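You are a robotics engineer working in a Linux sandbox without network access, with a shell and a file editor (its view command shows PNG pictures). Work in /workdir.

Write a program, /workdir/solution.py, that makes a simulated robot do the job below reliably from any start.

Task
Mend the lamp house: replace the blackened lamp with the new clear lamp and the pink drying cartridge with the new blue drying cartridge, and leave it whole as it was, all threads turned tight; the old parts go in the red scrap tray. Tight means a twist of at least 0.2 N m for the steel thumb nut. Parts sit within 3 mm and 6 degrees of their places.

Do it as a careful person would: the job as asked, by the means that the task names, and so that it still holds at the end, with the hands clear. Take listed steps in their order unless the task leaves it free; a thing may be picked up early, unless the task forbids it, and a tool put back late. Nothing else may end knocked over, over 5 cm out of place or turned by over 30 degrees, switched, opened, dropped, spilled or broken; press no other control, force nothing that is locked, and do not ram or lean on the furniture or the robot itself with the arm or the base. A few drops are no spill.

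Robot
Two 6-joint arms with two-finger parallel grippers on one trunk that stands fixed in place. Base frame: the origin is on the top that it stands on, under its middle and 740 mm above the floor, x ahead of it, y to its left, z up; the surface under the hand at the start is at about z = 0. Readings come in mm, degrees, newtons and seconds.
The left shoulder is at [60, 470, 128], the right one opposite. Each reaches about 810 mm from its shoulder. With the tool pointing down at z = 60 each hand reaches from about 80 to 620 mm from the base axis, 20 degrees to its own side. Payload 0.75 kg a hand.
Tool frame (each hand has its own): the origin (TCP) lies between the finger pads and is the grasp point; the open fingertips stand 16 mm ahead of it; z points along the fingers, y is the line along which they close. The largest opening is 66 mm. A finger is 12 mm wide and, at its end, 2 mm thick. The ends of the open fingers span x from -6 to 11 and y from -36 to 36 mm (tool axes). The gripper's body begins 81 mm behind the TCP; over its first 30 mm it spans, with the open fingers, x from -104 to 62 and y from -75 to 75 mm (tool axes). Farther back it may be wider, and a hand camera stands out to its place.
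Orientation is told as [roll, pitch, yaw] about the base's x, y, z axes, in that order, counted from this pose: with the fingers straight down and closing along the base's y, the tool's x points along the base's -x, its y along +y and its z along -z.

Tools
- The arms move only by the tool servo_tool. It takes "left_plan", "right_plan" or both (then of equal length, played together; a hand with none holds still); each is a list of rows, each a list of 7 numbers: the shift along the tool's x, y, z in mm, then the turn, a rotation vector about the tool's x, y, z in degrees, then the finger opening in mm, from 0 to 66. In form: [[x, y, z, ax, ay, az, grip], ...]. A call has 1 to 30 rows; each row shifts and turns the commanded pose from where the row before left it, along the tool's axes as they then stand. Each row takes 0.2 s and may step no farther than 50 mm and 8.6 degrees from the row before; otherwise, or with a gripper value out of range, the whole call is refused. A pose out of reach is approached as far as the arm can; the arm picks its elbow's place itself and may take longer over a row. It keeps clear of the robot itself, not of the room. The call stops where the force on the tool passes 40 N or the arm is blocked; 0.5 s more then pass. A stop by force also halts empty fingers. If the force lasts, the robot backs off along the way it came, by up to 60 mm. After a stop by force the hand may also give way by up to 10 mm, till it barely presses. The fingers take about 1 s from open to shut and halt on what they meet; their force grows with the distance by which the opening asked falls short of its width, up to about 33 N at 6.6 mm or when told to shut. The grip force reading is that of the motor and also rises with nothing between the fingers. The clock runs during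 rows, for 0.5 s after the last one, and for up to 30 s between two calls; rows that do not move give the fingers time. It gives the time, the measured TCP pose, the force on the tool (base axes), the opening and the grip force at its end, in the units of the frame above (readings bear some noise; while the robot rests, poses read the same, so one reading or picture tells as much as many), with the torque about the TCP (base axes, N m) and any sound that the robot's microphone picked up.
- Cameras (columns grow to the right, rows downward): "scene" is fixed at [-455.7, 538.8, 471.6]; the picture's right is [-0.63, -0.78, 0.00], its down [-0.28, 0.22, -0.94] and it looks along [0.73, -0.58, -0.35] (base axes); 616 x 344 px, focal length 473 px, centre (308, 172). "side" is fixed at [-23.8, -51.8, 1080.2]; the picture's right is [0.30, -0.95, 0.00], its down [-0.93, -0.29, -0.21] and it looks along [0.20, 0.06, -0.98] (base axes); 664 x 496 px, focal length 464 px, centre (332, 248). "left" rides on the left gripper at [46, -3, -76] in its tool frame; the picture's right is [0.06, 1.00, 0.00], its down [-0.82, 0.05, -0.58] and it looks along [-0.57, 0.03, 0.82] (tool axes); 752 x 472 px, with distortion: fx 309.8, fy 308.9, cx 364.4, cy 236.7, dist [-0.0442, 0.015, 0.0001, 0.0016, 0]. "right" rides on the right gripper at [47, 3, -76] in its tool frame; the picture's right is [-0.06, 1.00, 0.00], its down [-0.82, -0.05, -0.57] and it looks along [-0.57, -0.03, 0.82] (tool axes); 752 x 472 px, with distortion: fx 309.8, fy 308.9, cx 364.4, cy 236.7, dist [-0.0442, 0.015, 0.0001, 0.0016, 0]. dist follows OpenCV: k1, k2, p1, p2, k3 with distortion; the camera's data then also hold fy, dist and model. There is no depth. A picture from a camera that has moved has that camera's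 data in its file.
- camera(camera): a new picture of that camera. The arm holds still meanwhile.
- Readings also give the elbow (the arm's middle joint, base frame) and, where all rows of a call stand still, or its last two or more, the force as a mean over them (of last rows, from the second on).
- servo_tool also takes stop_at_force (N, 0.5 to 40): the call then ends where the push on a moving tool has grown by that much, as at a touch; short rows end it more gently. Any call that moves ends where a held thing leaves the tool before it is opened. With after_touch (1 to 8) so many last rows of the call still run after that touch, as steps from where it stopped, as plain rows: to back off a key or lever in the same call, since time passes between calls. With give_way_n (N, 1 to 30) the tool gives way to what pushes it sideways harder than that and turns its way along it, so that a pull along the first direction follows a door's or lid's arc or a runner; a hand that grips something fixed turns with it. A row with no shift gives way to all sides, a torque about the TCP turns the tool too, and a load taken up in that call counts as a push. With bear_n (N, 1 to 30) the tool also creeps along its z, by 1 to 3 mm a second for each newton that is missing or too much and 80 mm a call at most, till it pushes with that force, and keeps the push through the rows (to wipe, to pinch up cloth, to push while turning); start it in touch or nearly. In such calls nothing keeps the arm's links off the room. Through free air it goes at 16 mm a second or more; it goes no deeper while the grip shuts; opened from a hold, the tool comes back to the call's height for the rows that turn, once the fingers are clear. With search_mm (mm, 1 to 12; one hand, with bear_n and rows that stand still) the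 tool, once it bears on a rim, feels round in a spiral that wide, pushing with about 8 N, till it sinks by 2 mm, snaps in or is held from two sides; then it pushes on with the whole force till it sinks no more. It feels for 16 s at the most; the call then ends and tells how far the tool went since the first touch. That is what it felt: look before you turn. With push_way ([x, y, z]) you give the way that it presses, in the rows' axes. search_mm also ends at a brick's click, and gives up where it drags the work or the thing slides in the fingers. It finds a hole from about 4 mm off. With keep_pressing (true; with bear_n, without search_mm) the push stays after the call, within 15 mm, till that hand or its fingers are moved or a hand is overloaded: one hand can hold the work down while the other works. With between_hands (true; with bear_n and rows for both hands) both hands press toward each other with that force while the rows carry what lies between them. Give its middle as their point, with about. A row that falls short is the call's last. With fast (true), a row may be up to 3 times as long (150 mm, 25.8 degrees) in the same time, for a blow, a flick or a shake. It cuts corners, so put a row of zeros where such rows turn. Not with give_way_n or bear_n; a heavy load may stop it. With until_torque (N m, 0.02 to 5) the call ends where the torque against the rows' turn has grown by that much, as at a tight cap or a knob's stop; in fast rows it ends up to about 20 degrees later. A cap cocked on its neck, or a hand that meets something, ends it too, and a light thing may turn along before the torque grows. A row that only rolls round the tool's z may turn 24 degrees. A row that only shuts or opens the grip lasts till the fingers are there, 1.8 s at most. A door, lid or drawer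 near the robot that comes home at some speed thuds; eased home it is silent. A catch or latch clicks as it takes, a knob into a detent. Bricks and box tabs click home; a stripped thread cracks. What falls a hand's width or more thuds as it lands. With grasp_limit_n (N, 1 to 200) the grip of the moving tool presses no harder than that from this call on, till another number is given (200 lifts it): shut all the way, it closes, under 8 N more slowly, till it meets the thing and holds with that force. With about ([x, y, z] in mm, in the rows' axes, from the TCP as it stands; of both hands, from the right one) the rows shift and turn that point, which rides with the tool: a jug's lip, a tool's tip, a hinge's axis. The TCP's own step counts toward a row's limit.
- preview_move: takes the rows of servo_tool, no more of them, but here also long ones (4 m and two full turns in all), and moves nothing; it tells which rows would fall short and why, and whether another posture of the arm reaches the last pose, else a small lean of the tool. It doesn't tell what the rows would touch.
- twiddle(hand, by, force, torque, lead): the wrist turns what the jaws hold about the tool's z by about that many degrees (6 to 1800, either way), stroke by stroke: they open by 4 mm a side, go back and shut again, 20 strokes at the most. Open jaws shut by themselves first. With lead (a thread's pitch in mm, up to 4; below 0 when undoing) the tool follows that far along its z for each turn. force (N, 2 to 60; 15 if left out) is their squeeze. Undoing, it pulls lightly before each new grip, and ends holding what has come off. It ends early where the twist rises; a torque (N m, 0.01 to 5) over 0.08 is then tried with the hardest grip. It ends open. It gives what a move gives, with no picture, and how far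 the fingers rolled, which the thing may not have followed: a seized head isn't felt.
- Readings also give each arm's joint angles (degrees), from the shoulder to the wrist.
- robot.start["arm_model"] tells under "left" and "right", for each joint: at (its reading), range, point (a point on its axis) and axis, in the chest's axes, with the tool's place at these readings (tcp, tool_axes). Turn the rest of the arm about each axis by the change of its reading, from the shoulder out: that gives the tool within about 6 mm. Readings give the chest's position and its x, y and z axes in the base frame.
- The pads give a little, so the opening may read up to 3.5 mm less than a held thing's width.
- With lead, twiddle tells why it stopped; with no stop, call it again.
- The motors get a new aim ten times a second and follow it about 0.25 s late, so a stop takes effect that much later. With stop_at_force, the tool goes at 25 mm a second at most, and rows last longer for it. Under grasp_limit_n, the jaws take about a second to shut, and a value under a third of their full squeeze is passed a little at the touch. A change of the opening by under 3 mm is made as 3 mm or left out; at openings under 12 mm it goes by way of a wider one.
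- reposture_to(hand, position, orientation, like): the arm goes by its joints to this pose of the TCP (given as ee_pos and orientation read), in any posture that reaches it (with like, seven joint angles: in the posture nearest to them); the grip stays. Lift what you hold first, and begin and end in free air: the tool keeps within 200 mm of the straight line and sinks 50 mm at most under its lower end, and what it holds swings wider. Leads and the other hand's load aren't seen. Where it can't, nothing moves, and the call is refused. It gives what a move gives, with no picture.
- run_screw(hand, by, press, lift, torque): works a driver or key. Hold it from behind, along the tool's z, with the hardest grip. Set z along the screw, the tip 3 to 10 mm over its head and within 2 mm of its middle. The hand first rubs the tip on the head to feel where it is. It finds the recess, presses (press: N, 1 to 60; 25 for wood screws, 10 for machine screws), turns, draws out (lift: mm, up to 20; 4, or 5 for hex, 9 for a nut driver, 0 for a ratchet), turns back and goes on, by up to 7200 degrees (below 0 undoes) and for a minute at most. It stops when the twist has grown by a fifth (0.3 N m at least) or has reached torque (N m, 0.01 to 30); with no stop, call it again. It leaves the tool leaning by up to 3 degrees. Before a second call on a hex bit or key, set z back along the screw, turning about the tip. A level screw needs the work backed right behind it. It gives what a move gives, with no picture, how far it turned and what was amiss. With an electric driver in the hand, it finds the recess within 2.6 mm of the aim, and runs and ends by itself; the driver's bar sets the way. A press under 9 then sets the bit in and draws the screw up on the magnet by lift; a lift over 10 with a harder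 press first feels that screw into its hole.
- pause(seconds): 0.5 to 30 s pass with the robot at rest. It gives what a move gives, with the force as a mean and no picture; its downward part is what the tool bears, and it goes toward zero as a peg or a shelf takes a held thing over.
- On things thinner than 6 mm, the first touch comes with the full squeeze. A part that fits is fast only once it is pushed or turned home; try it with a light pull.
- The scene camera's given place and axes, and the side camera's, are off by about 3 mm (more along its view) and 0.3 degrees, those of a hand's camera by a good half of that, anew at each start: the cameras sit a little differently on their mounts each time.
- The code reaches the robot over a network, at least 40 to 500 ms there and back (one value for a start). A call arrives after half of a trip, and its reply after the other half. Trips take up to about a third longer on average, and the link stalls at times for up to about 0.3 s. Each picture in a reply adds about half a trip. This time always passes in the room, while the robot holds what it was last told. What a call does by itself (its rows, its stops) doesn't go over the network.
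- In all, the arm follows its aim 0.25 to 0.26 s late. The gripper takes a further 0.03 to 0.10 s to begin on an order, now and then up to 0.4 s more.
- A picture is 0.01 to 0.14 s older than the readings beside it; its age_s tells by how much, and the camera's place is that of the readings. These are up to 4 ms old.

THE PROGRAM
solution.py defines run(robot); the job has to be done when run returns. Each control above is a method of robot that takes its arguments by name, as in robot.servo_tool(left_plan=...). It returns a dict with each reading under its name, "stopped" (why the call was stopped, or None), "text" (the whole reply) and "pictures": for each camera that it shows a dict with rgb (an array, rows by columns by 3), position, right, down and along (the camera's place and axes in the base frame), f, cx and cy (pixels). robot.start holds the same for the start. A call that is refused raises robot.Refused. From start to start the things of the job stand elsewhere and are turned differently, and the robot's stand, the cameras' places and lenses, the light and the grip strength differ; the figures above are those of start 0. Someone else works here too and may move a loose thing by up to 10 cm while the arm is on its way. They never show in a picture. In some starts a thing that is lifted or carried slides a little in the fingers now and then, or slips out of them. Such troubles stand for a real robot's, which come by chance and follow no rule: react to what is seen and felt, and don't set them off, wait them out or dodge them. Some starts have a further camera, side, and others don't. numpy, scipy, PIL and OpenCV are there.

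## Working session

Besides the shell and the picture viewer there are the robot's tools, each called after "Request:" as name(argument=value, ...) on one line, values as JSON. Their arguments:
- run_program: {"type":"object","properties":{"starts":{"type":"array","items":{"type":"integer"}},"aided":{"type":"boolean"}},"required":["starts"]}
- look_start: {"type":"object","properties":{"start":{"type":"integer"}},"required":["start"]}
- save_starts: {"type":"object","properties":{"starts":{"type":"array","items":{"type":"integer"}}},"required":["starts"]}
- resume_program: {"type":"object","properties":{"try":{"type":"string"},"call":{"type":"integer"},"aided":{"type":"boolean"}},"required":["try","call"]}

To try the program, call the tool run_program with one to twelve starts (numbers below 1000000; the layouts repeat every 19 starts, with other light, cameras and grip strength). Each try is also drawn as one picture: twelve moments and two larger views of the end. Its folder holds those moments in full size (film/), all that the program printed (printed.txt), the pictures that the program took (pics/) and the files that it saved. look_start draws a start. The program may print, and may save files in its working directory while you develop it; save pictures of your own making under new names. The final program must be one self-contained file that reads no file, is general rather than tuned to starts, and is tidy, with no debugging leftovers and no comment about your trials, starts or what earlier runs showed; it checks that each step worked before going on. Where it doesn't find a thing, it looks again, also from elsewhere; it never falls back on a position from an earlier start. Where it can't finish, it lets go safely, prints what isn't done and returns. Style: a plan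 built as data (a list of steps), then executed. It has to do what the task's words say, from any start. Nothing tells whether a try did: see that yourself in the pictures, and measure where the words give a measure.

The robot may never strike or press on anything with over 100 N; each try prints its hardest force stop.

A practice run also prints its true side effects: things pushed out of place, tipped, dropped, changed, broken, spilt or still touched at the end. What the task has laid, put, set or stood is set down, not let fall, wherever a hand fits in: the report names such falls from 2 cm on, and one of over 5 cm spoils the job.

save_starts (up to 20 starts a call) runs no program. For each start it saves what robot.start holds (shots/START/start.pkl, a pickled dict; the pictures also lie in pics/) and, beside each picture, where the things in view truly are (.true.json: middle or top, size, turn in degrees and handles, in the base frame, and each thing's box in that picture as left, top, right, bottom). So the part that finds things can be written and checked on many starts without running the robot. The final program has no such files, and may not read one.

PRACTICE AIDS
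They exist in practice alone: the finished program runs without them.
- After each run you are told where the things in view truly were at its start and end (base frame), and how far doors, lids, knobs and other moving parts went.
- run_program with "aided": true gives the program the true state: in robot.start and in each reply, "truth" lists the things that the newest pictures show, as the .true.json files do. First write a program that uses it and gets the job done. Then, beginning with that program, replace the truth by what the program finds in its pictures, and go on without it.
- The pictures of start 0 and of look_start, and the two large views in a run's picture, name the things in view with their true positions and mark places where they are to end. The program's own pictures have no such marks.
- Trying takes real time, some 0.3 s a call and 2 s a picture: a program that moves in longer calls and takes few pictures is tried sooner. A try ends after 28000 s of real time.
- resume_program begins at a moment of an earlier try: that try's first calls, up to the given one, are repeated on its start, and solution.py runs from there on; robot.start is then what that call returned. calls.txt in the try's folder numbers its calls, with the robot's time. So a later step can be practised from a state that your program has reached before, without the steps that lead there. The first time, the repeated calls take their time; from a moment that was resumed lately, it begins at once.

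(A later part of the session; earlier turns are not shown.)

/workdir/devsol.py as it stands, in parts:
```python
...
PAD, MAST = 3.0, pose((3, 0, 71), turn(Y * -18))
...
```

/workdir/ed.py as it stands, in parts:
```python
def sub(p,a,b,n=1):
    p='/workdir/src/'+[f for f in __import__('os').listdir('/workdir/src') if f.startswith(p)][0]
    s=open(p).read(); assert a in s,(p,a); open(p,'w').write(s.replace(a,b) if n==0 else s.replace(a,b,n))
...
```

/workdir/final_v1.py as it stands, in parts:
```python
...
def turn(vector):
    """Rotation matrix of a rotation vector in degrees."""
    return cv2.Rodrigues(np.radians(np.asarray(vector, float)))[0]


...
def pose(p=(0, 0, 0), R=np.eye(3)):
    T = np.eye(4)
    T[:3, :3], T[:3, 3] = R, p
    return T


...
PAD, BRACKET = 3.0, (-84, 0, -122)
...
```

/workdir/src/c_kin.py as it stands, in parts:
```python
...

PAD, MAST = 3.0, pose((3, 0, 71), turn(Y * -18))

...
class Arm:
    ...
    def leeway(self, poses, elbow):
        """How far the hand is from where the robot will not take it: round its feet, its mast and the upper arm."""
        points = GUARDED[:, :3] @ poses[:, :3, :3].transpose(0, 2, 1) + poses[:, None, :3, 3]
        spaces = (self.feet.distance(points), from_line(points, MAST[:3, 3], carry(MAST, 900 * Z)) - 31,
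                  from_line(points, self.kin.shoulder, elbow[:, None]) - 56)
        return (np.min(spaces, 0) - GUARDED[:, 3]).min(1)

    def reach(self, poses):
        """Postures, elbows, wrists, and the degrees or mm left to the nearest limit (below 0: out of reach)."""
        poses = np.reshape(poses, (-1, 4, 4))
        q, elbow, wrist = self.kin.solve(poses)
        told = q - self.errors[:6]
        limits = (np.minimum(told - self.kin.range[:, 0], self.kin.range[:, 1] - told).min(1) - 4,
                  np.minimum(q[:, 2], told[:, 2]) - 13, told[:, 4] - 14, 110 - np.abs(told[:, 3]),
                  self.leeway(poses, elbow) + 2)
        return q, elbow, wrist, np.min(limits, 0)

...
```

```bash
cd /workdir && cat src/b_vision.py
```

```text
# ------------------------------------------------------------------ pictures and edge models

# The ways in which the colour may change across an edge, from outside to inside, as weights on red, green, blue.
LIGHT, DARK, COOL = (0.33, 0.34, 0.33), (-0.33, -0.34, -0.33), (-1.6, 0.0, 1.6)
TONES = {"light": [LIGHT], "dark": [DARK], "green": [(-1.0, 1.5, -0.5)], "cool": [COOL], "blue": [(-1.0, -0.3, 1.0)],
         "red": [(1.0, -1.0, -0.3)], "pink": [(1.0, -1.0, -0.3), (-0.7, 0.3, 0.9)], "brass": [(1.0, 0.3, -1.3)],
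         "any": [LIGHT, DARK], "steel": [LIGHT, COOL], "neutral": [LIGHT, DARK, COOL]}
TONE_NAMES = list(TONES)
TONE_WEIGHTS = np.array([(ways * 3)[:3] for ways in TONES.values()], np.float32)
FAR = 90.0

# Bounds on the logarithms of red over green, blue over red, and green, less those of the table.
COLOURS = {"table": ((-0.06, -0.08, -0.75), (0.06, 0.065, 0.3)), "pale": ((-0.14, 0.075, -0.35), (0.03, 0.34, 2)),
           "white": ((-0.14, 0.09, 0.08), (0.03, 0.34, 2)), "grey": ((-0.14, 0.06, -0.75), (0.04, 0.34, 0.7)),
           "dark": ((-0.2, -0.05, -9), (0.2, 0.42, -0.5)), "blue": ((-0.6, 0.38, -9), (0.0, 9, 1)),
           "green": ((-9, -9, -9), (-0.3, 0.75, 1)), "red": ((0.45, -9, -9), (9, -0.25, 1)),
           "dim": ((-0.14, 0.075, -9), (0.03, 0.4, -0.05)),
           "brass": ((0.03, -9, -1.2), (0.45, -0.17, 1)), "pink": ((0.12, -0.35, -1), (0.5, 0.12, 1))}


class View:
    """A picture with its lens and its camera's pose."""

    def __init__(self, picture):
        self.rgb = np.ascontiguousarray(picture["rgb"][..., :3])
        self.h, self.w = self.rgb.shape[:2]
        self.f = np.array([picture["f"], picture.get("fy") or picture["f"]], float)
        self.c = np.array([picture["cx"], picture["cy"]], float) - 0.5
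        dist = picture.get("dist")
        self.dist = np.zeros(5) if dist is None else np.asarray(dist, float)
        axes = np.array([picture["right"], picture["down"], picture["along"]], float).T
        self.T = pose(picture["position"], squared(axes))
        self.smooth = cv2.GaussianBlur(self.rgb.astype(np.float32), (0, 0), 0.7)
        self.hidden = np.zeros((self.h, self.w), np.uint8)
        self.blockers = []

    @property
    def eye(self):
        return self.T[:3, 3]

    def project(self, points):
        q = (np.asarray(points, float) - self.eye) @ self.T[:3, :3]
        depth = np.maximum(q[..., 2], 1e-3)
        x, y = np.clip(q[..., 0] / depth, -3, 3), np.clip(q[..., 1] / depth, -3, 3)
        k1, k2, p1, p2, k3 = self.dist
        r2 = x * x + y * y
        radial = 1 + r2 * (k1 + r2 * (k2 + r2 * k3))
        bent = np.stack([x * radial + 2 * p1 * x * y + p2 * (r2 + 2 * x * x),
                         y * radial + p1 * (r2 + 2 * y * y) + 2 * p2 * x * y], -1)
        return bent * self.f + self.c

    def rays(self, pixels):
        K = np.array([[self.f[0], 0, self.c[0]], [0, self.f[1], self.c[1]], [0, 0, 1]])
        xy = cv2.undistortPoints(np.asarray(pixels, float).reshape(-1, 1, 2), K, self.dist)[:, 0]
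        return unit(np.c_[xy, np.ones(len(xy))] @ self.T[:3, :3].T)

    def on_level(self, pixels, z):
        rays = self.rays(pixels)
        return self.eye + rays * ((z - self.eye[2]) / np.minimum(rays[:, 2], -1e-3))[:, None]

    def shows(self, pixels, margin=2):
        u, v = pixels[..., 0], pixels[..., 1]
        inside = (u >= margin) & (v >= margin) & (u < self.w - 1 - margin) & (v < self.h - 1 - margin)
        col, row = np.clip(u, 0, self.w - 1).astype(int), np.clip(v, 0, self.h - 1).astype(int)
        return inside & (self.hidden[row, col] == 0)

    def sees(self, points):
        """Which points are in the picture, with none of the known bodies in front of them."""
        seen = self.shows(self.project(points))
        for shape, T in self.blockers:
            if seen.any():
                back = inv(T)
                seen[seen] = ~shape.covers(carry(back, points[seen]), carry(back, self.eye))
        return seen

    def colours(self, pixels):
        pixels = np.asarray(pixels, np.float32)
        grid = pixels.reshape(-1, pixels.shape[-2], 2) if pixels.ndim > 2 else pixels[None]
        found = cv2.remap(self.smooth, grid[..., 0], grid[..., 1], cv2.INTER_LINEAR,
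                          borderMode=cv2.BORDER_REPLICATE)
        return found.reshape(pixels.shape[:-1] + (3,))

    def has(self, colour, points, careful, unknown):
        """How well the picture shows a colour at some points; unknown where it does not show them."""
        at = self.project(points)
        col, row = np.moveaxis(np.clip(np.round(at), 0, (self.w - 1, self.h - 1)).astype(int), -1, 0)
        return np.where(self.sees(points) if careful else self.shows(at),
                        self.classes[colour][row, col].astype(float), unknown)

    def outline(self, points):
        """Mask of the convex outline of some points."""
        mask = np.zeros((self.h, self.w), np.uint8)
        hull = cv2.convexHull(np.round(self.project(points)).astype(np.int32))
        return cv2.fillConvexPoly(mask, hull, 1)

    def hide(self, points, grow=3):
        self.hidden |= cv2.dilate(self.outline(points), np.ones((2 * grow + 1,) * 2, np.uint8))

    @cached_property
    def classes(self):
        """For each named colour, how well each pixel has it, judged against the colour of the table."""
        r, g, b = np.log(self.smooth + 4).transpose(2, 0, 1)
        tint = np.stack([r - g, b - r, g], -1)
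        pixels = np.mgrid[0:self.w:7, 0:self.h:7].reshape(2, -1).T
        near = (np.abs(self.on_level(pixels, 0)[:, :2]) < 550).all(1)
        u, w, light = (some := tint[pixels[:, 1], pixels[:, 0]]).T
        some = some[near & (np.abs(u) < 0.2) & (w > -0.38) & (light > 4.5)]
        if len(some):
            alike = (np.abs(some[::6, None] - some) < (0.02, 0.03, 0.12)).all(-1).sum(1)
            tint = tint - some[::6][np.argmax(alike * np.exp(-some[::6, 1] / 0.08))]
        maps = {name: np.clip((np.minimum(tint - low, high - tint) / (0.04, 0.04, 0.15)).min(-1) + 0.5, 0, 1)
                .astype(np.float16) for name, (low, high) in COLOURS.items()}
        return dict(maps, ground=np.maximum(maps["table"], maps["red"]))


class Shape:
    """The edges of a thing in its own frame, and the solids that may hide them."""

    KINDS = ("fixed", "rims", "rods", "boxes", "blocks", "drums", "glasses")

    def __init__(self, step=2.5):
        self.step = step
        for name in self.KINDS:
            setattr(self, name, [])

    def __add__(self, other):
        both = Shape(self.step)
        for name in self.KINDS:
            setattr(both, name, getattr(self, name) + getattr(other, name))
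        return both

    def moved(self, by):
        x, y, z = by = np.asarray(by, float)
        new = Shape(self.step)
        new.fixed = [rows + np.r_[by, np.zeros(7)] for rows in self.fixed]
        new.rims = [(centre + by, *rest) for centre, *rest in self.rims]
        for name in ("rods", "drums", "glasses"):
            setattr(new, name, [(a + x, b + y, c + z, d + z, *rest) for a, b, c, d, *rest in getattr(self, name)])
        for name in ("boxes", "blocks"):
            setattr(new, name, [(low + by, high + by, *rest) for low, high, *rest in getattr(self, name)])
        return new

    def distance(self, points):
        """How far points are from the solids, up to FAR; below 0 inside."""
        drums = self.drums + self.glasses
        bounds = np.array(self.blocks + [((x - r, y - r, z0), (x + r, y + r, z1)) for x, y, z0, z1, r in drums])
        near = ((points > bounds.min((0, 1)) - FAR) & (points < bounds.max((0, 1)) + FAR)).all(-1)
        p, result = points[near], np.full(points.shape[:-1], FAR)
        parts = [np.abs(p - (low + high) / 2) - (high - low) / 2 for low, high in self.blocks]
        parts += [np.c_[np.hypot(p[:, 0] - x, p[:, 1] - y) - r, np.abs(p[:, 2] - (z0 + z1) / 2) - (z1 - z0) / 2]
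                  for x, y, z0, z1, r in drums]
        result[near] = np.min([np.linalg.norm(np.maximum(d, 0), axis=1) + np.minimum(d.max(1), 0) for d in parts], 0)
        return np.minimum(result, FAR)

    def _rows(self, points, along, out, tone):
        points = np.asarray(points, float)
        fill = np.ones((len(points), 1))
        return np.c_[points, fill * along, fill * out, fill * TONE_NAMES.index(tone)]

    def _line(self, a, b, out, tone):
        a, b = np.asarray(a, float), np.asarray(b, float)
        n = max(2, int(np.linalg.norm(b - a) / self.step))
        return self._rows(a + np.outer((np.arange(n) + 0.5) / n, b - a), unit(b - a), np.asarray(out, float), tone)

    def line(self, a, b, out, tone):
        self.fixed.append(self._line(a, b, out, tone))
        return self

    def _spokes(self, radius):
        n = max(14, int(2 * np.pi * radius / self.step * 1.5))
        t = np.arange(n) * 2 * np.pi / n
        return np.c_[np.cos(t), np.sin(t), 0 * t]

    def ring(self, x, y, z, radius, tone):
        """The border of a level disc."""
        out = self._spokes(radius)
        self.fixed.append(self._rows((x, y, z) + radius * out, np.cross(Z, out), out, tone))
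        return self

    def rim(self, x, y, z, radius, way, tone, band=False):
        """The outline of a cylinder's upper (way 1) or lower (-1) end; with band, a line round its flank."""
        self.rims.append((np.array([x, y, z], float), radius, way, tone, band))
        return self

    def rod(self, x, y, z0, z1, radius, tone=None, clear=False):
        """An upright cylinder; with a tone, its two flanks are edges; a clear one hides nothing."""
        if tone:
            self.rods.append((x, y, z0, z1, radius, tone))
        (self.glasses if clear else self.drums).append((x, y, z0, z1, radius))
        return self

    def box(self, low, high, tone=None, fillet=0.0, solid=True):
        """A box; with a tone, its silhouette is an edge."""
        low, high = np.asarray(low, float), np.asarray(high, float)
        if tone:
            self.boxes.append((low, high, tone, fillet))
        if solid:
            self.blocks.append((low + 0.6 * fillet, high - 0.6 * fillet))
        return self

    def _silhouettes(self, eye):
        for centre, radius, way, tone, band in self.rims:
            spokes = self._spokes(radius)
            points = centre + radius * spokes
            sight = unit(eye - points)
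            flank, end = (sight * spokes).sum(1), sight[:, 2] * way
            keep = flank > 0.15 if band else flank * end < 0
            out = Z * way + spokes * (0 if band else 1)
            yield self._rows(points[keep], np.cross(Z, spokes[keep]), out[keep], tone)
        for x, y, z0, z1, radius, tone in self.rods:
            away = np.array([eye[0] - x, eye[1] - y, 0.0])
            distance = np.linalg.norm(away)
            if distance > 1.2 * radius:
                for side in (-1, 1):
                    out = turn(Z * side * np.degrees(np.arccos(radius / distance))) @ away / distance
                    yield self._line((x, y, z0) + radius * out, (x, y, z1) + radius * out, out, tone)
        for low, high, tone, fillet in self.boxes:
            middle, half = (low + high) / 2, (high - low) / 2
            for i, j, k in ((0, 1, 2), (1, 2, 0), (2, 0, 1)):
                for a, b in ((1, 1), (1, -1), (-1, 1), (-1, -1)):
                    na, nb, along = np.eye(3)[j] * a, np.eye(3)[k] * b, np.eye(3)[i]
                    centre = middle + na * (half[j] - fillet) + nb * (half[k] - fillet)
                    da, db = (eye - centre) @ na - fillet, (eye - centre) @ nb - fillet
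                    if da * db < 0:
                        out = unit(na * abs(db) + nb * abs(da))
                        reach = along * (half[i] - fillet - 1)
                        yield self._line(centre + fillet * out - reach, centre + fillet * out + reach, out, tone)

    def covers(self, points, eye):
        way = eye - points
        start = points + unit(way) * 1.2
        way = np.where(np.abs(way) < 1e-6, 1e-6, way)
        covered = np.zeros(len(points), bool)
        for low, high in self.blocks:
            a, b = (low + 0.25 - start) / way, (high - 0.25 - start) / way
            covered |= np.maximum(np.minimum(a, b).max(1), 0) < np.minimum(np.maximum(a, b).min(1), 1)
        for x, y, z0, z1, radius in self.drums:
            off = start[:, :2] - (x, y)
            a, b = (way[:, :2] ** 2).sum(1), (off * way[:, :2]).sum(1)
            root = np.sqrt(np.maximum(b * b - a * ((off ** 2).sum(1) - (radius - 0.25) ** 2), 0))
            s, t = (z0 + 0.25 - start[:, 2]) / way[:, 2], (z1 - 0.25 - start[:, 2]) / way[:, 2]
            enter = np.maximum(np.maximum((-b - root) / a, np.minimum(s, t)), 0)
            covered |= enter < np.minimum(np.minimum((-b + root) / a, np.maximum(s, t)), 1)
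        return covered

    def edges(self, view, T):
        """Edge points that the view should show: own coordinates, pixels, outward normals, tones."""
        eye = carry(inv(T), view.eye)
        rows = np.vstack(self.fixed + list(self._silhouettes(eye)) + [np.zeros((0, 10))])
        rows = rows[~self.covers(rows[:, :3], eye)]
        at = view.project(carry(T, rows[:, :3]))
        along = view.project(carry(T, rows[:, :3] + 0.2 * rows[:, 3:6])) - at
        out = view.project(carry(T, rows[:, :3] + 0.2 * rows[:, 6:9])) - at
        normal = unit(along) @ [[0, 1], [-1, 0]]
        normal *= np.where((normal * out).sum(1) < 0, -1, 1)[:, None]
        keep = view.sees(carry(T, rows[:, :3])) & (np.linalg.norm(rows[:, :3] - eye, axis=1) > 40)
        return rows[keep, :3], at[keep], normal[keep], rows[keep, 9].astype(int)


def edge_strength(view, at, normal, tones, offsets):
    """Contrast of the expected kind, at offsets along each edge's normal."""
    spots = at[:, None] + normal[:, None] * np.asarray(offsets, float)[None, :, None]
    inner, outer = view.colours(spots - normal[:, None]), view.colours(spots + normal[:, None])
    return np.einsum("nkc,nwc->nkw", inner - outer, TONE_WEIGHTS[tones]).max(2) * view.shows(spots, 1)


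def nearest_edges(view, at, normal, tones, reach):
    """Offset along the normal to the best edge in reach, and that edge's strength."""
    offsets = np.arange(-reach - 0.5, reach + 0.75, 0.5)
    strength = edge_strength(view, at, normal, tones, offsets)
    left, mid, right = strength[:, :-2], strength[:, 1:-1], strength[:, 2:]
    peaks = np.where((mid >= left) & (mid > right), np.maximum(mid, 0), 0)
    best = np.argmax(np.sqrt(peaks) * np.exp(-0.5 * (offsets[1:-1] / reach) ** 2), 1)
    each = np.arange(len(at))
    a, b, c = left[each, best], mid[each, best], right[each, best]
    fine = np.clip(0.25 * (a - c) / np.minimum(a - 2 * b + c, -1e-6), -0.25, 0.25)
    return offsets[1:-1][best] + fine, peaks[each, best]


def nudged(T, step):
    return T @ pose(step[:3], turn(step[3:]))


class Fit:
    """A pose, the share of its edges that the pictures bear out, their number, and how far it is from the guess."""

    def __init__(self, T, share=0.0, count=0, doubt=None, surprise=0.0):
        self.T, self.share, self.count, self.doubt, self.surprise = T, share, count, doubt, surprise


def fit_shape(views, shape, guess, sigma, reaches=(6, 4, 3, 2, 2), start=None):
    """Pull a shape onto the pictures' edges; sigma is the doubt about the guess in its own axes."""
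    T = guess if start is None else start
    prior = np.diag(1 / np.square(np.asarray(sigma, float)))
    fit = Fit(T)
    for reach in reaches:
        found = []
        for view in views:
            points, at, normal, tones = shape.edges(view, T)
            if len(points):
                offset, strength = nearest_edges(view, at, normal, tones, reach)
                found.append((view, points, at + normal * offset[:, None], normal, strength))
        if not found:
            return Fit(T)
        strength = np.concatenate([f[4] for f in found])
        trust = np.clip((strength - 4) / 16, 0, 1)

        def misses(S):
            return np.concatenate([((v.project(carry(S, p)) - goal) * n).sum(1) for v, p, goal, n, _ in found])

        miss = misses(T)
        slopes = np.stack([(misses(nudged(T, 0.01 * e)) - miss) / 0.01 for e in np.eye(6)], 1)
        off = inv(guess) @ T
        off = np.r_[off[:3, 3], turn_of(off[:3, :3])]
        step = np.zeros(6)
        for scale in reach * np.array([0.8, 0.5, 0.35, 0.3]):
            weight = trust / (1 + ((miss + slopes @ step) / scale) ** 2) ** 2 / (0.8 * reach)
            normal_matrix = slopes.T @ (slopes * weight[:, None]) + prior
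            step = -np.linalg.solve(normal_matrix, slopes.T @ (weight * miss) + prior @ off)
        T = nudged(T, step)
        good = (np.abs(miss + slopes @ step) < 1.2) & (strength > 7)
        fit = Fit(T, float(good.mean()), int(good.sum()), np.linalg.inv(normal_matrix),
                  (off + step) @ prior @ (off + step))
    return fit


def best_shifts(view, shape, T, reach, count=3):
    """The shifts in the picture, up to reach pixels, under which the shape's edges match best."""
    points, at, normal, tones = shape.edges(view, T)
    size = 2 * reach + 1
    score = np.zeros((size, size), np.float32)
    soft = cv2.GaussianBlur(view.smooth, (0, 0), 1.2)
    slopes = [np.pad(cv2.Sobel(soft, cv2.CV_32F, *d) * (view.hidden == 0)[..., None] / 4, [(reach,) * 2] * 2 + [(0, 0)])
              for d in ((1, 0), (0, 1))]
    for (u, v), n, tone in zip(np.round(at).astype(int), normal.astype(np.float32), tones):
        du, dv = (s[v:v + size, u:u + size] @ TONE_WEIGHTS[tone, :len(TONES[TONE_NAMES[tone]])].T for s in slopes)
        score += np.clip((-(du * n[0] + dv * n[1]) - np.abs(du * n[1] - dv * n[0])).max(2), 0, 14)
    shifts = []
    for _ in range(count):
        v, u = np.unravel_index(np.argmax(score), score.shape)
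        shifts.append(np.array([u - reach, v - reach], float))
        cv2.circle(score, (int(u), int(v)), 6, -1, -1)
    return carry(T, points.mean(0) if len(points) else np.zeros(3)), shifts


def best_fit(view, shape, guess, sigma, starts):
    fits = [fit_shape([view], shape, guess, sigma, (9, 7, 5, 4, 3, 2, 2), start) for start in starts]
    return max(fits, key=lambda fit: fit.count * fit.share / (1 + fit.surprise / 40))


def seek_shape(view, shape, guess, sigma, reach, level=False):
    """Fit a shape that may lie up to reach pixels from where it is expected."""
    middle, shifts = best_shifts(view, shape, guess, reach)
    at = view.project(middle)
    slopes = (view.project(middle + np.array([X, Y])) - at).T
    starts = [guess]
    for shift in shifts:
        if level:
            way = np.linalg.solve(slopes.T @ slopes + 0.1 * np.eye(2), slopes.T @ shift)
            starts.append(shifted(guess, np.r_[way, 0]))
        else:
            starts.append(pose(view.eye, swing(*view.rays([at, at + shift]))) @ pose(-view.eye) @ guess)
    return best_fit(view, shape, guess, sigma, starts)


class Patches:
    """Coloured spots on a thing and on the table round it, for finding it anywhere in a picture."""

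    UNKNOWN = 0.4

    def __init__(self):
        self.groups = {}

    def add(self, group, points, normals):
        """A group is named by its colour, and by a further word if that colour has several."""
        rows = np.c_[points, np.broadcast_to(unit(normals), np.shape(points))]
        self.groups[group] = np.vstack([self.groups.get(group, np.zeros((0, 6))), rows])
        return self

    def face(self, group, xs, ys, zs, normal):
        return self.add(group, np.array(list(product(xs, ys, zs)), float), normal)

    def barrel(self, group, radius, zs):
        for angle in range(0, 360, 45):
            out = turn(Z * angle)[0]
            self.add(group, [0.8 * radius * out + Z * z for z in zs], out)
        return self

    def disc(self, group, radius, z, way=1, x=0.0):
        return self.add(group, [(x, 0, z) + radius * turn(Z * angle)[0] for angle in range(0, 360, 72)], Z * way)

    def resting(self, rest):
        new = Patches()
        for group, rows in self.groups.items():
            new.add(group, carry(rest, rows[:, :3]), rows[:, 3:] @ rest[:3, :3].T)
        return new

    def surround(self, group, outline, margin):
        """Add spots of the ground round an outline."""
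        low, high = outline.min(0), outline.max(0)
        xs, ys = (np.linspace(low[i], high[i], 7)[1::2] for i in (0, 1))
        for way, edge in ((-1, low - margin), (1, high + margin)):
            self.face(group, xs, edge[1:2], [0], Y * way * high[2] + Z * margin)
            self.face(group, edge[:1], ys, [0], X * way * high[2] + Z * margin)
        return self

    def evidence(self, view, places, careful):
        """How strongly a picture speaks for the thing being at each of the places (x, y, yaw)."""
        cos, sin = np.cos(np.radians(places[:, 2:])), np.sin(np.radians(places[:, 2:]))

        def turned(v):
            return np.stack([cos * v[:, 0] - sin * v[:, 1], sin * v[:, 0] + cos * v[:, 1], 0 * cos + v[:, 2]], -1)

        total = np.zeros(len(places))
        for group, rows in self.groups.items():
            points = turned(rows[:, :3]) + places[:, None] * (1, 1, 0)
            facing = np.clip((turned(rows[:, 3:]) * unit(view.eye - points)).sum(-1) - 0.1, 0, 0.4)
            match = view.has(group.split()[0], points, careful, self.UNKNOWN)
            mean = ((match * facing).sum(1) + 0.02 * self.UNKNOWN) / (facing.sum(1) + 0.02)
            total += np.log((mean + 0.06) / (self.UNKNOWN + 0.06))
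        return total / len(self.groups)

    def seeds(self, views, cell, yaws):
        """The places (x, y, yaw) that put a spot of the first group where the views mostly show its colour."""
        group, rows = next(iter(self.groups.items()))
        colour, seeds = group.split()[0], []
        for anchor in rows[np.linspace(0, len(rows) - 1, 3).astype(int), :3]:
            spots = [np.zeros((0, 3))]
            for view in views:
                pixels = np.argwhere((view.classes[colour] > 0.5) & (view.hidden == 0))[:, ::-1]
                if len(pixels):
                    some = view.on_level(pixels[::1 + len(pixels) // 8000], anchor[2])
                    some = np.unique(np.round(some / (cell, cell, 0.1)), axis=0) * (cell, cell, 0.1)
                    spots.append(some[view.sees(some) & (np.abs(some) < 800).all(1)])
            spots = np.unique(np.vstack(spots), axis=0)
            if len(views) > 2:
                votes = sum(view.has(colour, spots, True, 0.25) - 0.25 for view in views)
                spots = spots[np.argsort(-votes)[:2000]]
            seeds += [(spots - turn(Z * yaw) @ anchor) * (1, 1, 0) + Z * yaw for yaw in yaws]
        return np.unique(np.round(np.vstack(seeds) / (cell, cell, 1)), axis=0) * (cell, cell, 1)

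    def search(self, views, cell, yaws, allowed):
        """The best place (x, y, yaw) and the evidence for it."""
        def rate(places, careful):
            return sum(np.maximum(self.evidence(view, places, careful), -0.25) for view in views)

        seeds = self.seeds(views, cell, yaws)
        seeds = seeds[allowed(seeds[:, :2])]
        if not len(seeds):
            return None, 0.0
        scores = np.concatenate([rate(chunk, False) for chunk in np.array_split(seeds, 1 + len(seeds) // 4000)])
        places = seeds[np.argsort(-scores)[:300]]
        random, spread = np.random.default_rng(0), np.array([cell, cell, yaws[1] - yaws[0]]) * 0.6
        for shrink in (1.0, 0.7, 0.45, 0.25):
            places = places[np.argsort(-rate(places, True))[:10]]
            places = np.vstack([places, (places + random.normal(size=(24, 1, 3)) * spread * shrink).reshape(-1, 3)])
            places = places[allowed(places[:, :2])]
        scores = rate(places, True)
        return places[scores > scores.max() - 0.02][0], float(scores.max())
```

```bash
cd /workdir && cat devlog.py build.py ed.py st.py all16.sh t16.py; grep -n "fold" -B3 -A6 final_v1.py | head -50
```

```text
# ---- dev only
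import pickle, os, time, re
np.set_printoptions(suppress=True, linewidth=200, precision=1)
LOG = dict(file=None, robot=None, job=None, step=0)
def fmt(x):
    if isinstance(x, Fit): return 'fit %.2f/%d' % (x.share, x.count)
    if isinstance(x, Hop): return '%s g%d c%.1f->%s%s' % (x.arm.side, round(np.degrees(np.arccos(-x.grasp.T[2, 2]))), x.grasp.cost, x.site.T[:3, 3].round(), 'H' if x.site.host else 'T' if x.site.floor else '')
    if isinstance(x, Arm):
        extra = [l for l in x.text.split('\n') if not l.startswith(('left_', 'right_', 'chest', 'time_s', 'stops so far', 'stopped in', 'heard')) and 'joints allow' not in l]
        m = re.search(x.side + r'_ft_torque: (.*)', x.text)
        return 'p%s w%.1f F%s M%s %s' % (x.T[:3, 3], x.width, x.force, m and m.group(1), ' '.join(extra)[:300])
    if isinstance(x, (float, np.floating)): return '%.2f' % x
    return str(x)
MID = {'blackened lamp': 28, 'clear lamp': 28, 'pink cartridge': 24, 'blue cartridge': 24, 'thumb nut': 8.5, 'hood': 45}
def true_of(name, T):
    r = LOG['robot']
    if not r or not r.truth or name not in MID: return ''
    c = carry(T, Z * MID[name]); ts = [t for t in r.truth if all(w in t['name'] for w in name.split())]
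    if not ts: return ' T:unseen'
    t = min(ts, key=lambda t: np.linalg.norm(c - (t.get('centre') or t.get('top'))))
    return ' T:err%s tilt %.1f/%s' % (c - (t.get('centre') or t.get('top')), angle_between(T[:3, 2], Z), t.get('tilt', 0))
def log(tag, *a):
    a = list(a)
    if tag == 'HITCH' and not isinstance(a[0], Hitch):
        import traceback; print(''.join(traceback.format_exception(a[0])[-4:]))
    if tag in ('refit', 'in hand', 'in hand again') and LOG['job'] and LOG['file']:
        j = LOG['job']
        with open('fits.pkl', 'ab') as f: pickle.dump(dict(pic=LOG['robot'].pic, tag=tag, name=a[0], fit=a[1].T, guess=a[2], arms={m.side: (m.read, m.errors, m.mount, m.width) for m in j.arms},
            things=[(t.local, t.host.side if isinstance(t.host, Arm) else t.host and 'house', t.floor) for t in j.room.things]), f)
    if len(a) > 1 and isinstance(a[-2], Fit) and isinstance(a[-1], np.ndarray):
        D = inv(a[-1]) @ a[-2].T; a[-1] = '%s %s @%s' % (D[:3, 3], turn_of(D[:3, :3]), a[-2].T[:3, 3]) + true_of(a[-3], a[-2].T)
    r = LOG['robot']
    line = '%s %s %s' % ('[%d|%s]' % (r.n, r.pic) if r else '', tag, ' '.join(fmt(x) for x in a))
    if LOG['file']: LOG['file'].write(line + '\n'); LOG['file'].flush()
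    elif LOG.get('echo'): print(line)
    if tag == 'mark' and LOG['job']: snapshot(a[0])
def snapshot(name):
    pickle.dump((LOG['robot'].n, LOG['step'], LOG['job']), open('state_%d_%s.pkl' % (LOG['robot'].n, name), 'wb'))
class Spy:
    def __init__(s, robot, n=0, blind=False):
        s.r, s.n, s.pic, s.truth, s.Refused = robot, n, '', None, robot.Refused
        s.start = dict(robot.start)
        if blind: s.start['pictures'] = {k: v for k, v in robot.start['pictures'].items() if k != 'side'}
    def __reduce__(s): return (current, ())
    def __getattr__(s, name):
        def call(**k):
            out = getattr(s.r, name)(**k); s.n += 1
            if name == 'camera':
                s.truth = out.get('truth'); fs = sorted(f for f in os.listdir('pics') if f.endswith('png')) if os.path.isdir('pics') else ['']
                if LOG['step'] == 13 and s.truth and k['camera'] == 'side': log('TRUTH', [(t['centre'][2], t.get('tilt', 0)) for t in s.truth if 'blue' in t['name'] or 'clear' in t['name']])
                s.pic = max(fs, key=lambda f: int(f.split('_')[0] or 0)).split('_')[0]
            else:
                m = re.search(r'heard.*', out.get('text', ''))
                if m or out.get('stopped'): log('!', m and m.group(0) or '', (out.get('stopped') or '').split(';')[0][:110])
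            return out
        return call
def current(): return LOG['robot']
def dev_run(robot, state=None, stop=99, blind=False, skip=(), fix=None, n=None):
    LOG['file'] = open('log.txt', 'w'); spy = LOG['robot'] = Spy(robot, 0, blind); first = 0
    if state:
        spy.n, first, job = pickle.load(open(state, 'rb'))
        class R: start = pickle.load(open('/workdir/shots/0/start.pkl', 'rb'))
        new = Mender(R)
        for a, b in [(job, new), (job.eyes, new.eyes), (job.room, new.room), *zip(job.arms, new.arms), *zip(job.room.things, new.room.things)]:
            for k, v in b.__dict__.items():
                if k not in a.__dict__ or k in ('shape', 'grasps', 'patches', 'spots', 'fixed', 'rests', 'width') and not isinstance(a, Arm): setattr(a, k, v)
        if fix:
            for a in job.arms: a.take(robot.start); a.aim = a.read
            spy.n = n; LOG['job'] = job; fix(job)
    else: job = Mender(spy)
    LOG['job'] = job; t0 = time.time()
    for k, (name, *step) in enumerate(job.steps()):
        if first <= k < stop and k not in skip:
            LOG['step'] = k; log('STEP', k, name, 'cpu %d wall %d' % (time.process_time(), time.time() - t0)); snapshot('step%d' % k)
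            if not job.attempt(name, *step): print('FAILED', k, name); break
            if k == 17: print('DONE')
            if k in (1, 3): log('WORLD', *['%s %s' % (t.name[:5], t.resting()[1].round()) if t.known else t.name + ' ?' for t in job.room.things[:6]])
    LOG['step'] = stop; snapshot('end'); print('calls', spy.n, 'wall', round(time.time() - t0), 'cpu', round(time.process_time()))
def slipped(index, side='left', T=None):
    def fix(job):
        part = job.room.things[index]; arm = [a for a in job.arms if a.side == side][0]
        part.grasp = part.grasps[0]; part.put(inv(part.grasp.T), arm); arm.grip = 0.0; job.recover()
    return fix
def dev_load(robot, state):
    LOG['file'] = open('log.txt', 'w'); spy = LOG['robot'] = Spy(robot, 0, False); LOG['echo'] = True
    spy.n, first, job = pickle.load(open(state, 'rb')); LOG['job'] = job
    return job
def show(tag, arm, *names):
    c = LOG['robot'].camera(camera=arm.side)
    print(tag, fmt(arm), 'q', arm.q.round(2).tolist(), [(t['centre'], t.get('tilt', 0)) for n in names for t in c['truth'] if n in t['name']])
import glob,sys,re
src=''.join(open(f).read() for f in sorted(glob.glob('/workdir/src/*.py')))
open('/workdir/devsol.py','w').write(src+open('/workdir/devlog.py').read())
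if len(sys.argv)>1 and sys.argv[1]=='final':
    open('/workdir/solution.py','w').write(''.join(l for l in src.splitlines(True) if not l.lstrip().startswith('log(')))
elif len(sys.argv)>1:
    open('/workdir/solution.py','w').write("import sys\nsys.path.insert(0,'/workdir')\nfrom devsol import *\ndef run(robot):\n    dev_run(robot,%s)\n"%sys.argv[1])
def sub(p,a,b,n=1):
    p='/workdir/src/'+[f for f in __import__('os').listdir('/workdir/src') if f.startswith(p)][0]
    s=open(p).read(); assert a in s,(p,a); open(p,'w').write(s.replace(a,b) if n==0 else s.replace(a,b,n))
def cut(p,a,b,new):
    p='/workdir/src/'+[f for f in __import__('os').listdir('/workdir/src') if f.startswith(p)][0]
    s=open(p).read(); i=s.index(a); j=s.index(b,i) if b else len(s); open(p,'w').write(s[:i]+new+s[j:])
from devsol import *
import glob,sys
def load(run,name):
    f=sorted(glob.glob('/workdir/runs/%s*/state_*_%s.pkl'%(run,name)),key=lambda f:int(f.split('state_')[1].split('_')[0]))[-1]
    n,first,job=pickle.load(open(f,'rb'))
    class R: start = pickle.load(open('/workdir/shots/0/start.pkl', 'rb'))
    new = Mender(R)
    for a, b in [(job, new), (job.eyes, new.eyes), (job.room, new.room), *zip(job.arms, new.arms), *zip(job.room.things, new.room.things)]:
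        for k, v in b.__dict__.items():
            if k not in a.__dict__ or k in ('shape', 'grasps', 'patches', 'spots', 'fixed', 'rests', 'width') and not isinstance(a, Arm): setattr(a, k, v)
    LOG['echo']=True
    return job
A="055_start76 055_start58 055_start78 055_start79 056_start61 055_start81 055_start82 055_start45 055_start84 056_start85"
B="055_start86 055_start68 056_start69 056_start70 055_start71 056_start72 056_start73 055_start74 056_start75"
timeout 560 python3 t16.py $A > v/o1.txt 2>&1 & timeout 560 python3 t16.py $B > v/o2.txt 2>&1; wait; cat v/o1.txt v/o2.txt
# offline planner on real states: t16.py runs... [F=1 flips the house] [SEED=n random jiggle]
from st import *
import os
def sim(run,flip,seed):
    m=load(run,'step9'); room=m.room; LOG['echo']=bool(os.environ.get('E'))
    rng=np.random.default_rng(seed)
    for th in (room.new_lamp,room.new_cartridge):
        if not th.known: print(run,'unknown',th.name); return
        if th.resting()[0]!=1: th.put(flat(*th.resting()[1])@th.rests[1])
    if flip: room.house.put(room.house.T@HALF_TURN)
    if seed:
        def free(th): return room.distance(carry(th.T,th.hull),[th]).min()
        for th,pos,yaw,need in ((room.house,25,40,25),(room.new_lamp,60,360,14),(room.new_cartridge,60,360,14)):
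            old=th.local
            for _ in range(300):
                way,pl=th.resting() if _==0 else (way,pl)
                th.put(flat(*(pl+rng.uniform(-1,1,3)*(pos,pos,yaw)))@th.rests[way])
                if free(th)>need: break
            else: th.put(old)
    for a in m.arms: a.read=a.kin.forward(a.readings_for(a.kin.angles(a.home)))
    out=[]
    def setT(arm,T): arm.read=arm.kin.forward(arm.readings_for(arm.kin.angles(T)))
    def travel(arm,T):
        for o in m.arms:
            if o is not arm and gap(o.T,o.home)[0]>50: room.route(o,o.home); setT(o,o.home)
        room.route(arm,T); setT(arm,T)
    def quality(arm,part,grasp,tool,foot):
        f=[room.clearance(arm,[tool],w,without=[part])[2].min() for w in (grasp.opening,grasp.width)]
        lens=(tool@arm.mount)[:3,3]; line=lens+np.linspace(0.05,0.65,13)[:,None]*(foot+12*Z-lens)
        return '<%.0f,%.0f s%.0f%s>'%(*f,room.distance(line,[part]).min(),'!'*int(room.slack))
    def pick(arm,part,grasp,tool):
        qq=quality(arm,part,grasp,tool,part.T[:3,3]) if part.host else ''
        arm.grip=arm.width=grasp.opening; part.grasp=grasp
        travel(arm,tool@pose((0,0,-65))); lift=room.own_site(part).lift
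        setT(arm,shifted(tool,Z*lift)); part.put(inv(grasp.T),arm); part.floor=0; arm.width=grasp.width; arm.grip=0
        out.append('%s%d%s'%(arm.side[0],round(np.degrees(np.arccos(-grasp.T[2,2]))),'*'*int(grasp.cost//3)+('u' if grasp.T[2,0]>.1 else ''))+qq)
    def place(arm,part,site,target):
        T=target@inv(part.local); travel(arm,shifted(T,Z*site.lift)); setT(arm,T@pose((0,0,-65))); arm.width=arm.grip=part.grasp.opening
        if site.host: out[-1]+=quality(arm,part,part.grasp,T,site.T[:3,3]); part.put(inv(site.host.T)@site.T,site.host)
        else: part.put(target); part.floor=site.floor; out[-1]+='T' if site.floor else 'L'
    def press(part):
        tip=np.array([3.4,0,16.1]); g=Grasp(pose(Z*part.high[2],DOWN)@pose(-tip),0,0)
        if not np.isfinite(room.access(m.hand,part,g,[Site(part.T)])[0][0]): out.append('NOPRESS')
    m.eyes.look_at=lambda *a:(None,None); m.pick,m.place,m.eyes.refresh,m.eyes.hunt=pick,place,lambda:0,lambda t:0; m.press_home=press
    t0=time.time()
    for name,f,*a in m.steps()[9:13]:
        try: f(*a); out.append('|')
        except Hitch as h: out.append('FAIL %s: %s'%(name,h)); break
    print('L%d'%(int(run.split('start')[1])%19),' '.join(out),'%ds'%(time.time()-t0),flush=True)
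for r in sys.argv[1:]: sim(r,int(os.environ.get('F',0)),int(os.environ.get('SEED',0)))
700-        told = q - self.errors[:6]
701-        limits = np.minimum(told - self.kin.range[:, 0], self.kin.range[:, 1] - told).min(1) - 4
702-        stretch = np.minimum(q[:, 2], told[:, 2]) - 13
703:        fold = 5 * (np.linalg.norm(poses[:, :3] @ (*BRACKET, 1) - self.kin.shoulder, axis=1) - 132)
704:        return q, elbow, wrist, np.minimum.reduce([limits, stretch, fold, told[:, 4] - 14, 110 - np.abs(told[:, 3])])
705-
706-    def spun(self, T, spin):
707-        """The pose T, rolled till the last joint stands at the given angle."""
708-        return T @ pose(R=turn(Z * (spin + self.errors[5] - self.kin.angles(T)[5])))
709-
710-    def bodies(self):
```

```bash
cd /workdir && grep -n "BRACKET" final_v1.py && python3 - <<'E'
from ed import *
sub('c_','''                  self.leeway(poses, elbow) + 2)
''','''                  5 * (np.linalg.norm(poses[:, :3] @ (*BRACKET, 1) - self.kin.shoulder, axis=1) - 132),
                  self.leeway(poses, elbow) + 2)
''')
sub('c_','PAD, MAST = 3.0, pose((3, 0, 71), turn(Y * -18))','PAD, BRACKET, MAST = 3.0, (-84, 0, -122), pose((3, 0, 71), turn(Y * -18))')
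E
python3 build.py && bash all16.sh
```

```text
548:PAD, BRACKET = 3.0, (-84, 0, -122)
647:    rows += [(54, 0, -86, 19), (*BRACKET, 32), (-52, 0, -122, 32), (-95, 12, -111, 17), (-95, -12, -111, 17)]
703:        fold = 5 * (np.linalg.norm(poses[:, :3] @ (*BRACKET, 1) - self.kin.shoulder, axis=1) - 132)
L0 r46u<4,4 s19>T | r90*L l38u<8,6 s23> | r46u<8,6 s6>T | r90L l38u<9,6 s13> | 26s
L1 l46u<4,4 s19>T | l38u<14,11 s18> | l46<8,6 s1>L r55T | r115*L l66<0,4 s19> | 22s
L2 l46u<4,4 s19>T | r90L l38u<14,11 s18> | r46u<8,6 s6>T | l90uL l38u<9,6 s14> | 20s
L3 r46u<4,4 s19>T | r90L r38u<8,6 s23> | r55<8,6 s2>T | r90uL r38u<9,6 s13> | 16s
L4 r46u<4,4 s19>T | r46u<4,4 s19> | r66<0,4 s20>T | r55u<0,3 s26> | 7s
L5 r46u<4,4 s19>T | r90L l38u<14,11 s18> | r66<0,4 s19>T | r66<0,4 s19> | 14s
L6 l46u<4,4 s19>T | l90L l38u<8,6 s23> | l46u<8,6 s5>T | r66u<1,1 s29> | 13s
L7 r46u<13,11 s13>T | l55uL r46u<13,11 s13> | r66<0,4 s18>L l55T | r90L r66<0,4 s18> | 32s
L8 r46u<4,4 s19>T | l90L l38u<14,11 s18> | r55<8,6 s1>T | l38u<9,6 s14> | 16s
L9 l55u<15,11 s3>T | r90L l38u<14,11 s19> | r38u<9,6 s14>L r55T | r90L l38u<9,6 s14> | 22s
L10 l55<8,3 s3>T | r90uL l38u<7,6 s23> | l66<0,4 s19>L r55T | l66u<1,1 s30> | 22s
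L11 r55u<7,3 s7>L l90T | l90L r46u<7,3 s13> | r55u<0,3 s26>L l90T | l90L r55u<0,3 s26> | 21s
L12 l55u<15,11 s2>T | r90L l46u<15,11 s11> | r55u<0,3 s28>T | r90L l38u<9,6 s13> | 21s
L13 r46u<4,4 s20>T | r90L r38u<8,6 s24> | r55<8,6 s2>T | r90*L r38u<9,6 s14> | 12s
L14 l55u<15,11 s3>T | l46u<4,4 s19> | l38u<9,6 s14>L r55T | l90L l38u<9,6 s14> | 20s
L15 r46u<4,4 s19>T | r90L r38u<8,6 s23> | r46u<8,6 s5>T | r90L r38u<9,6 s12> | 15s
L16 r46u<4,4 s19>T | r90L r46u<4,4 s19> | r46u<8,6 s6>T | r90L r38u<9,6 s14> | 14s
L17 l55<8,3 s3>T | l90L l38u<13,11 s18> | r55<-1,2 s21!>T | r55<-1,2 s21!> | 24s
L18 l55u<15,11 s3>T | r90L l38u<14,11 s18> | r55<8,6 s2>T | l90L l38u<9,6 s14> | 20s
```

```bash
cd /workdir && F=1 bash all16.sh | cut -c1-150
```

```text
L0 r46u<7,3 s13>T | r90*L l38u<14,11 s17> | l46<8,6 s1>L r55T | l90L l46<8,6 s1> | 33s
L1 r55<8,3 s5>T | l38u<14,11 s18> | l55u<0,3 s27>T | r115*L l38u<9,6 s14> | 14s
L2 r46u<15,11 s11>T | r46u<15,11 s11> | l55<8,6 s3>T | l90uL l38u<9,6 s14> | 18s
L3 r46u<15,11 s11>T | r90L r38u<14,11 s18> | l55<1,-1 s7!!>T | r90uL l38u<3,-1 s13!!> | 60s
L4 l46u<4,4 s19>T | l55u<2,2 s14> | l55<8,6 s2>L r55T | l90L l38u<9,6 s13> | 16s
L5 l46u<4,4 s19>T | r90L l46u<4,4 s19> | r55u<0,3 s26>T | r90uL l38u<9,6 s14> | 22s
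L6 l46u<15,11 s11>T | l90L l38u<14,11 s18> | r55u<0,3 s27>T | r66u<0,0 s30> | 11s
L7 l46u<7,3 s13>T | l55uL r46u<4,4 s20> | r55u<0,3 s25>T | r90L r38u<9,6 s15> | 22s
L8 r46u<15,11 s10>T | l90L l38u<14,11 s18> | l38u<9,6 s14>L r55T | l38u<9,6 s14> | 20s
L9 l46u<4,4 s20>T | l90L r38u<14,11 s19> | l38u<9,6 s14>L r55T | l66<0,4 s19> | 18s
L10 r46u<7,3 s12>T | r90uL l38u<8,4 s17> | l55u<0,3 s27>T | l66u<0,0 s29> | 17s
L11 l66<7,3 s4>T | l90L r38u<8,6 s24> | r55u<0,3 s27>L l90T | l90L r55u<0,3 s27> | 22s
L12 l46u<4,4 s19>T | l90L r38u<14,11 s18> | l38u<9,6 s13>L r55T | r90L l38u<9,6 s13> | 24s
L13 r46u<15,11 s12>T | r90L r38u<14,11 s19> | l46u<4,-1 s7!>T | r90*L l46u<4,-1 s7!> | 27s
L14 l55u<15,11 s3>T | l46u<15,11 s11> | l38u<9,6 s14>L r55T | l90L l38u<9,6 s14> | 20s
L15 r46u<15,11 s10>T | r90L r38u<14,11 s17> | l55<-1,2 s21!>T | r90L l55<-1,2 s21!> | 39s
L16 r55<8,3 s3>T | r55u<7,3 s7> | l55<-1,2 s23!>T | l90L l55<-1,2 s23!> | 22s
L17 r46u<7,3 s12>T | r46u<7,3 s12> | l38u<6,6 s14>L r66T | r46L l38u<6,6 s14> | 16s
L18 r55<8,3 s5>T | r46u<7,3 s11> | l55u<8,6 s-1>T | l90L l38u<9,6 s14> | 11s
```

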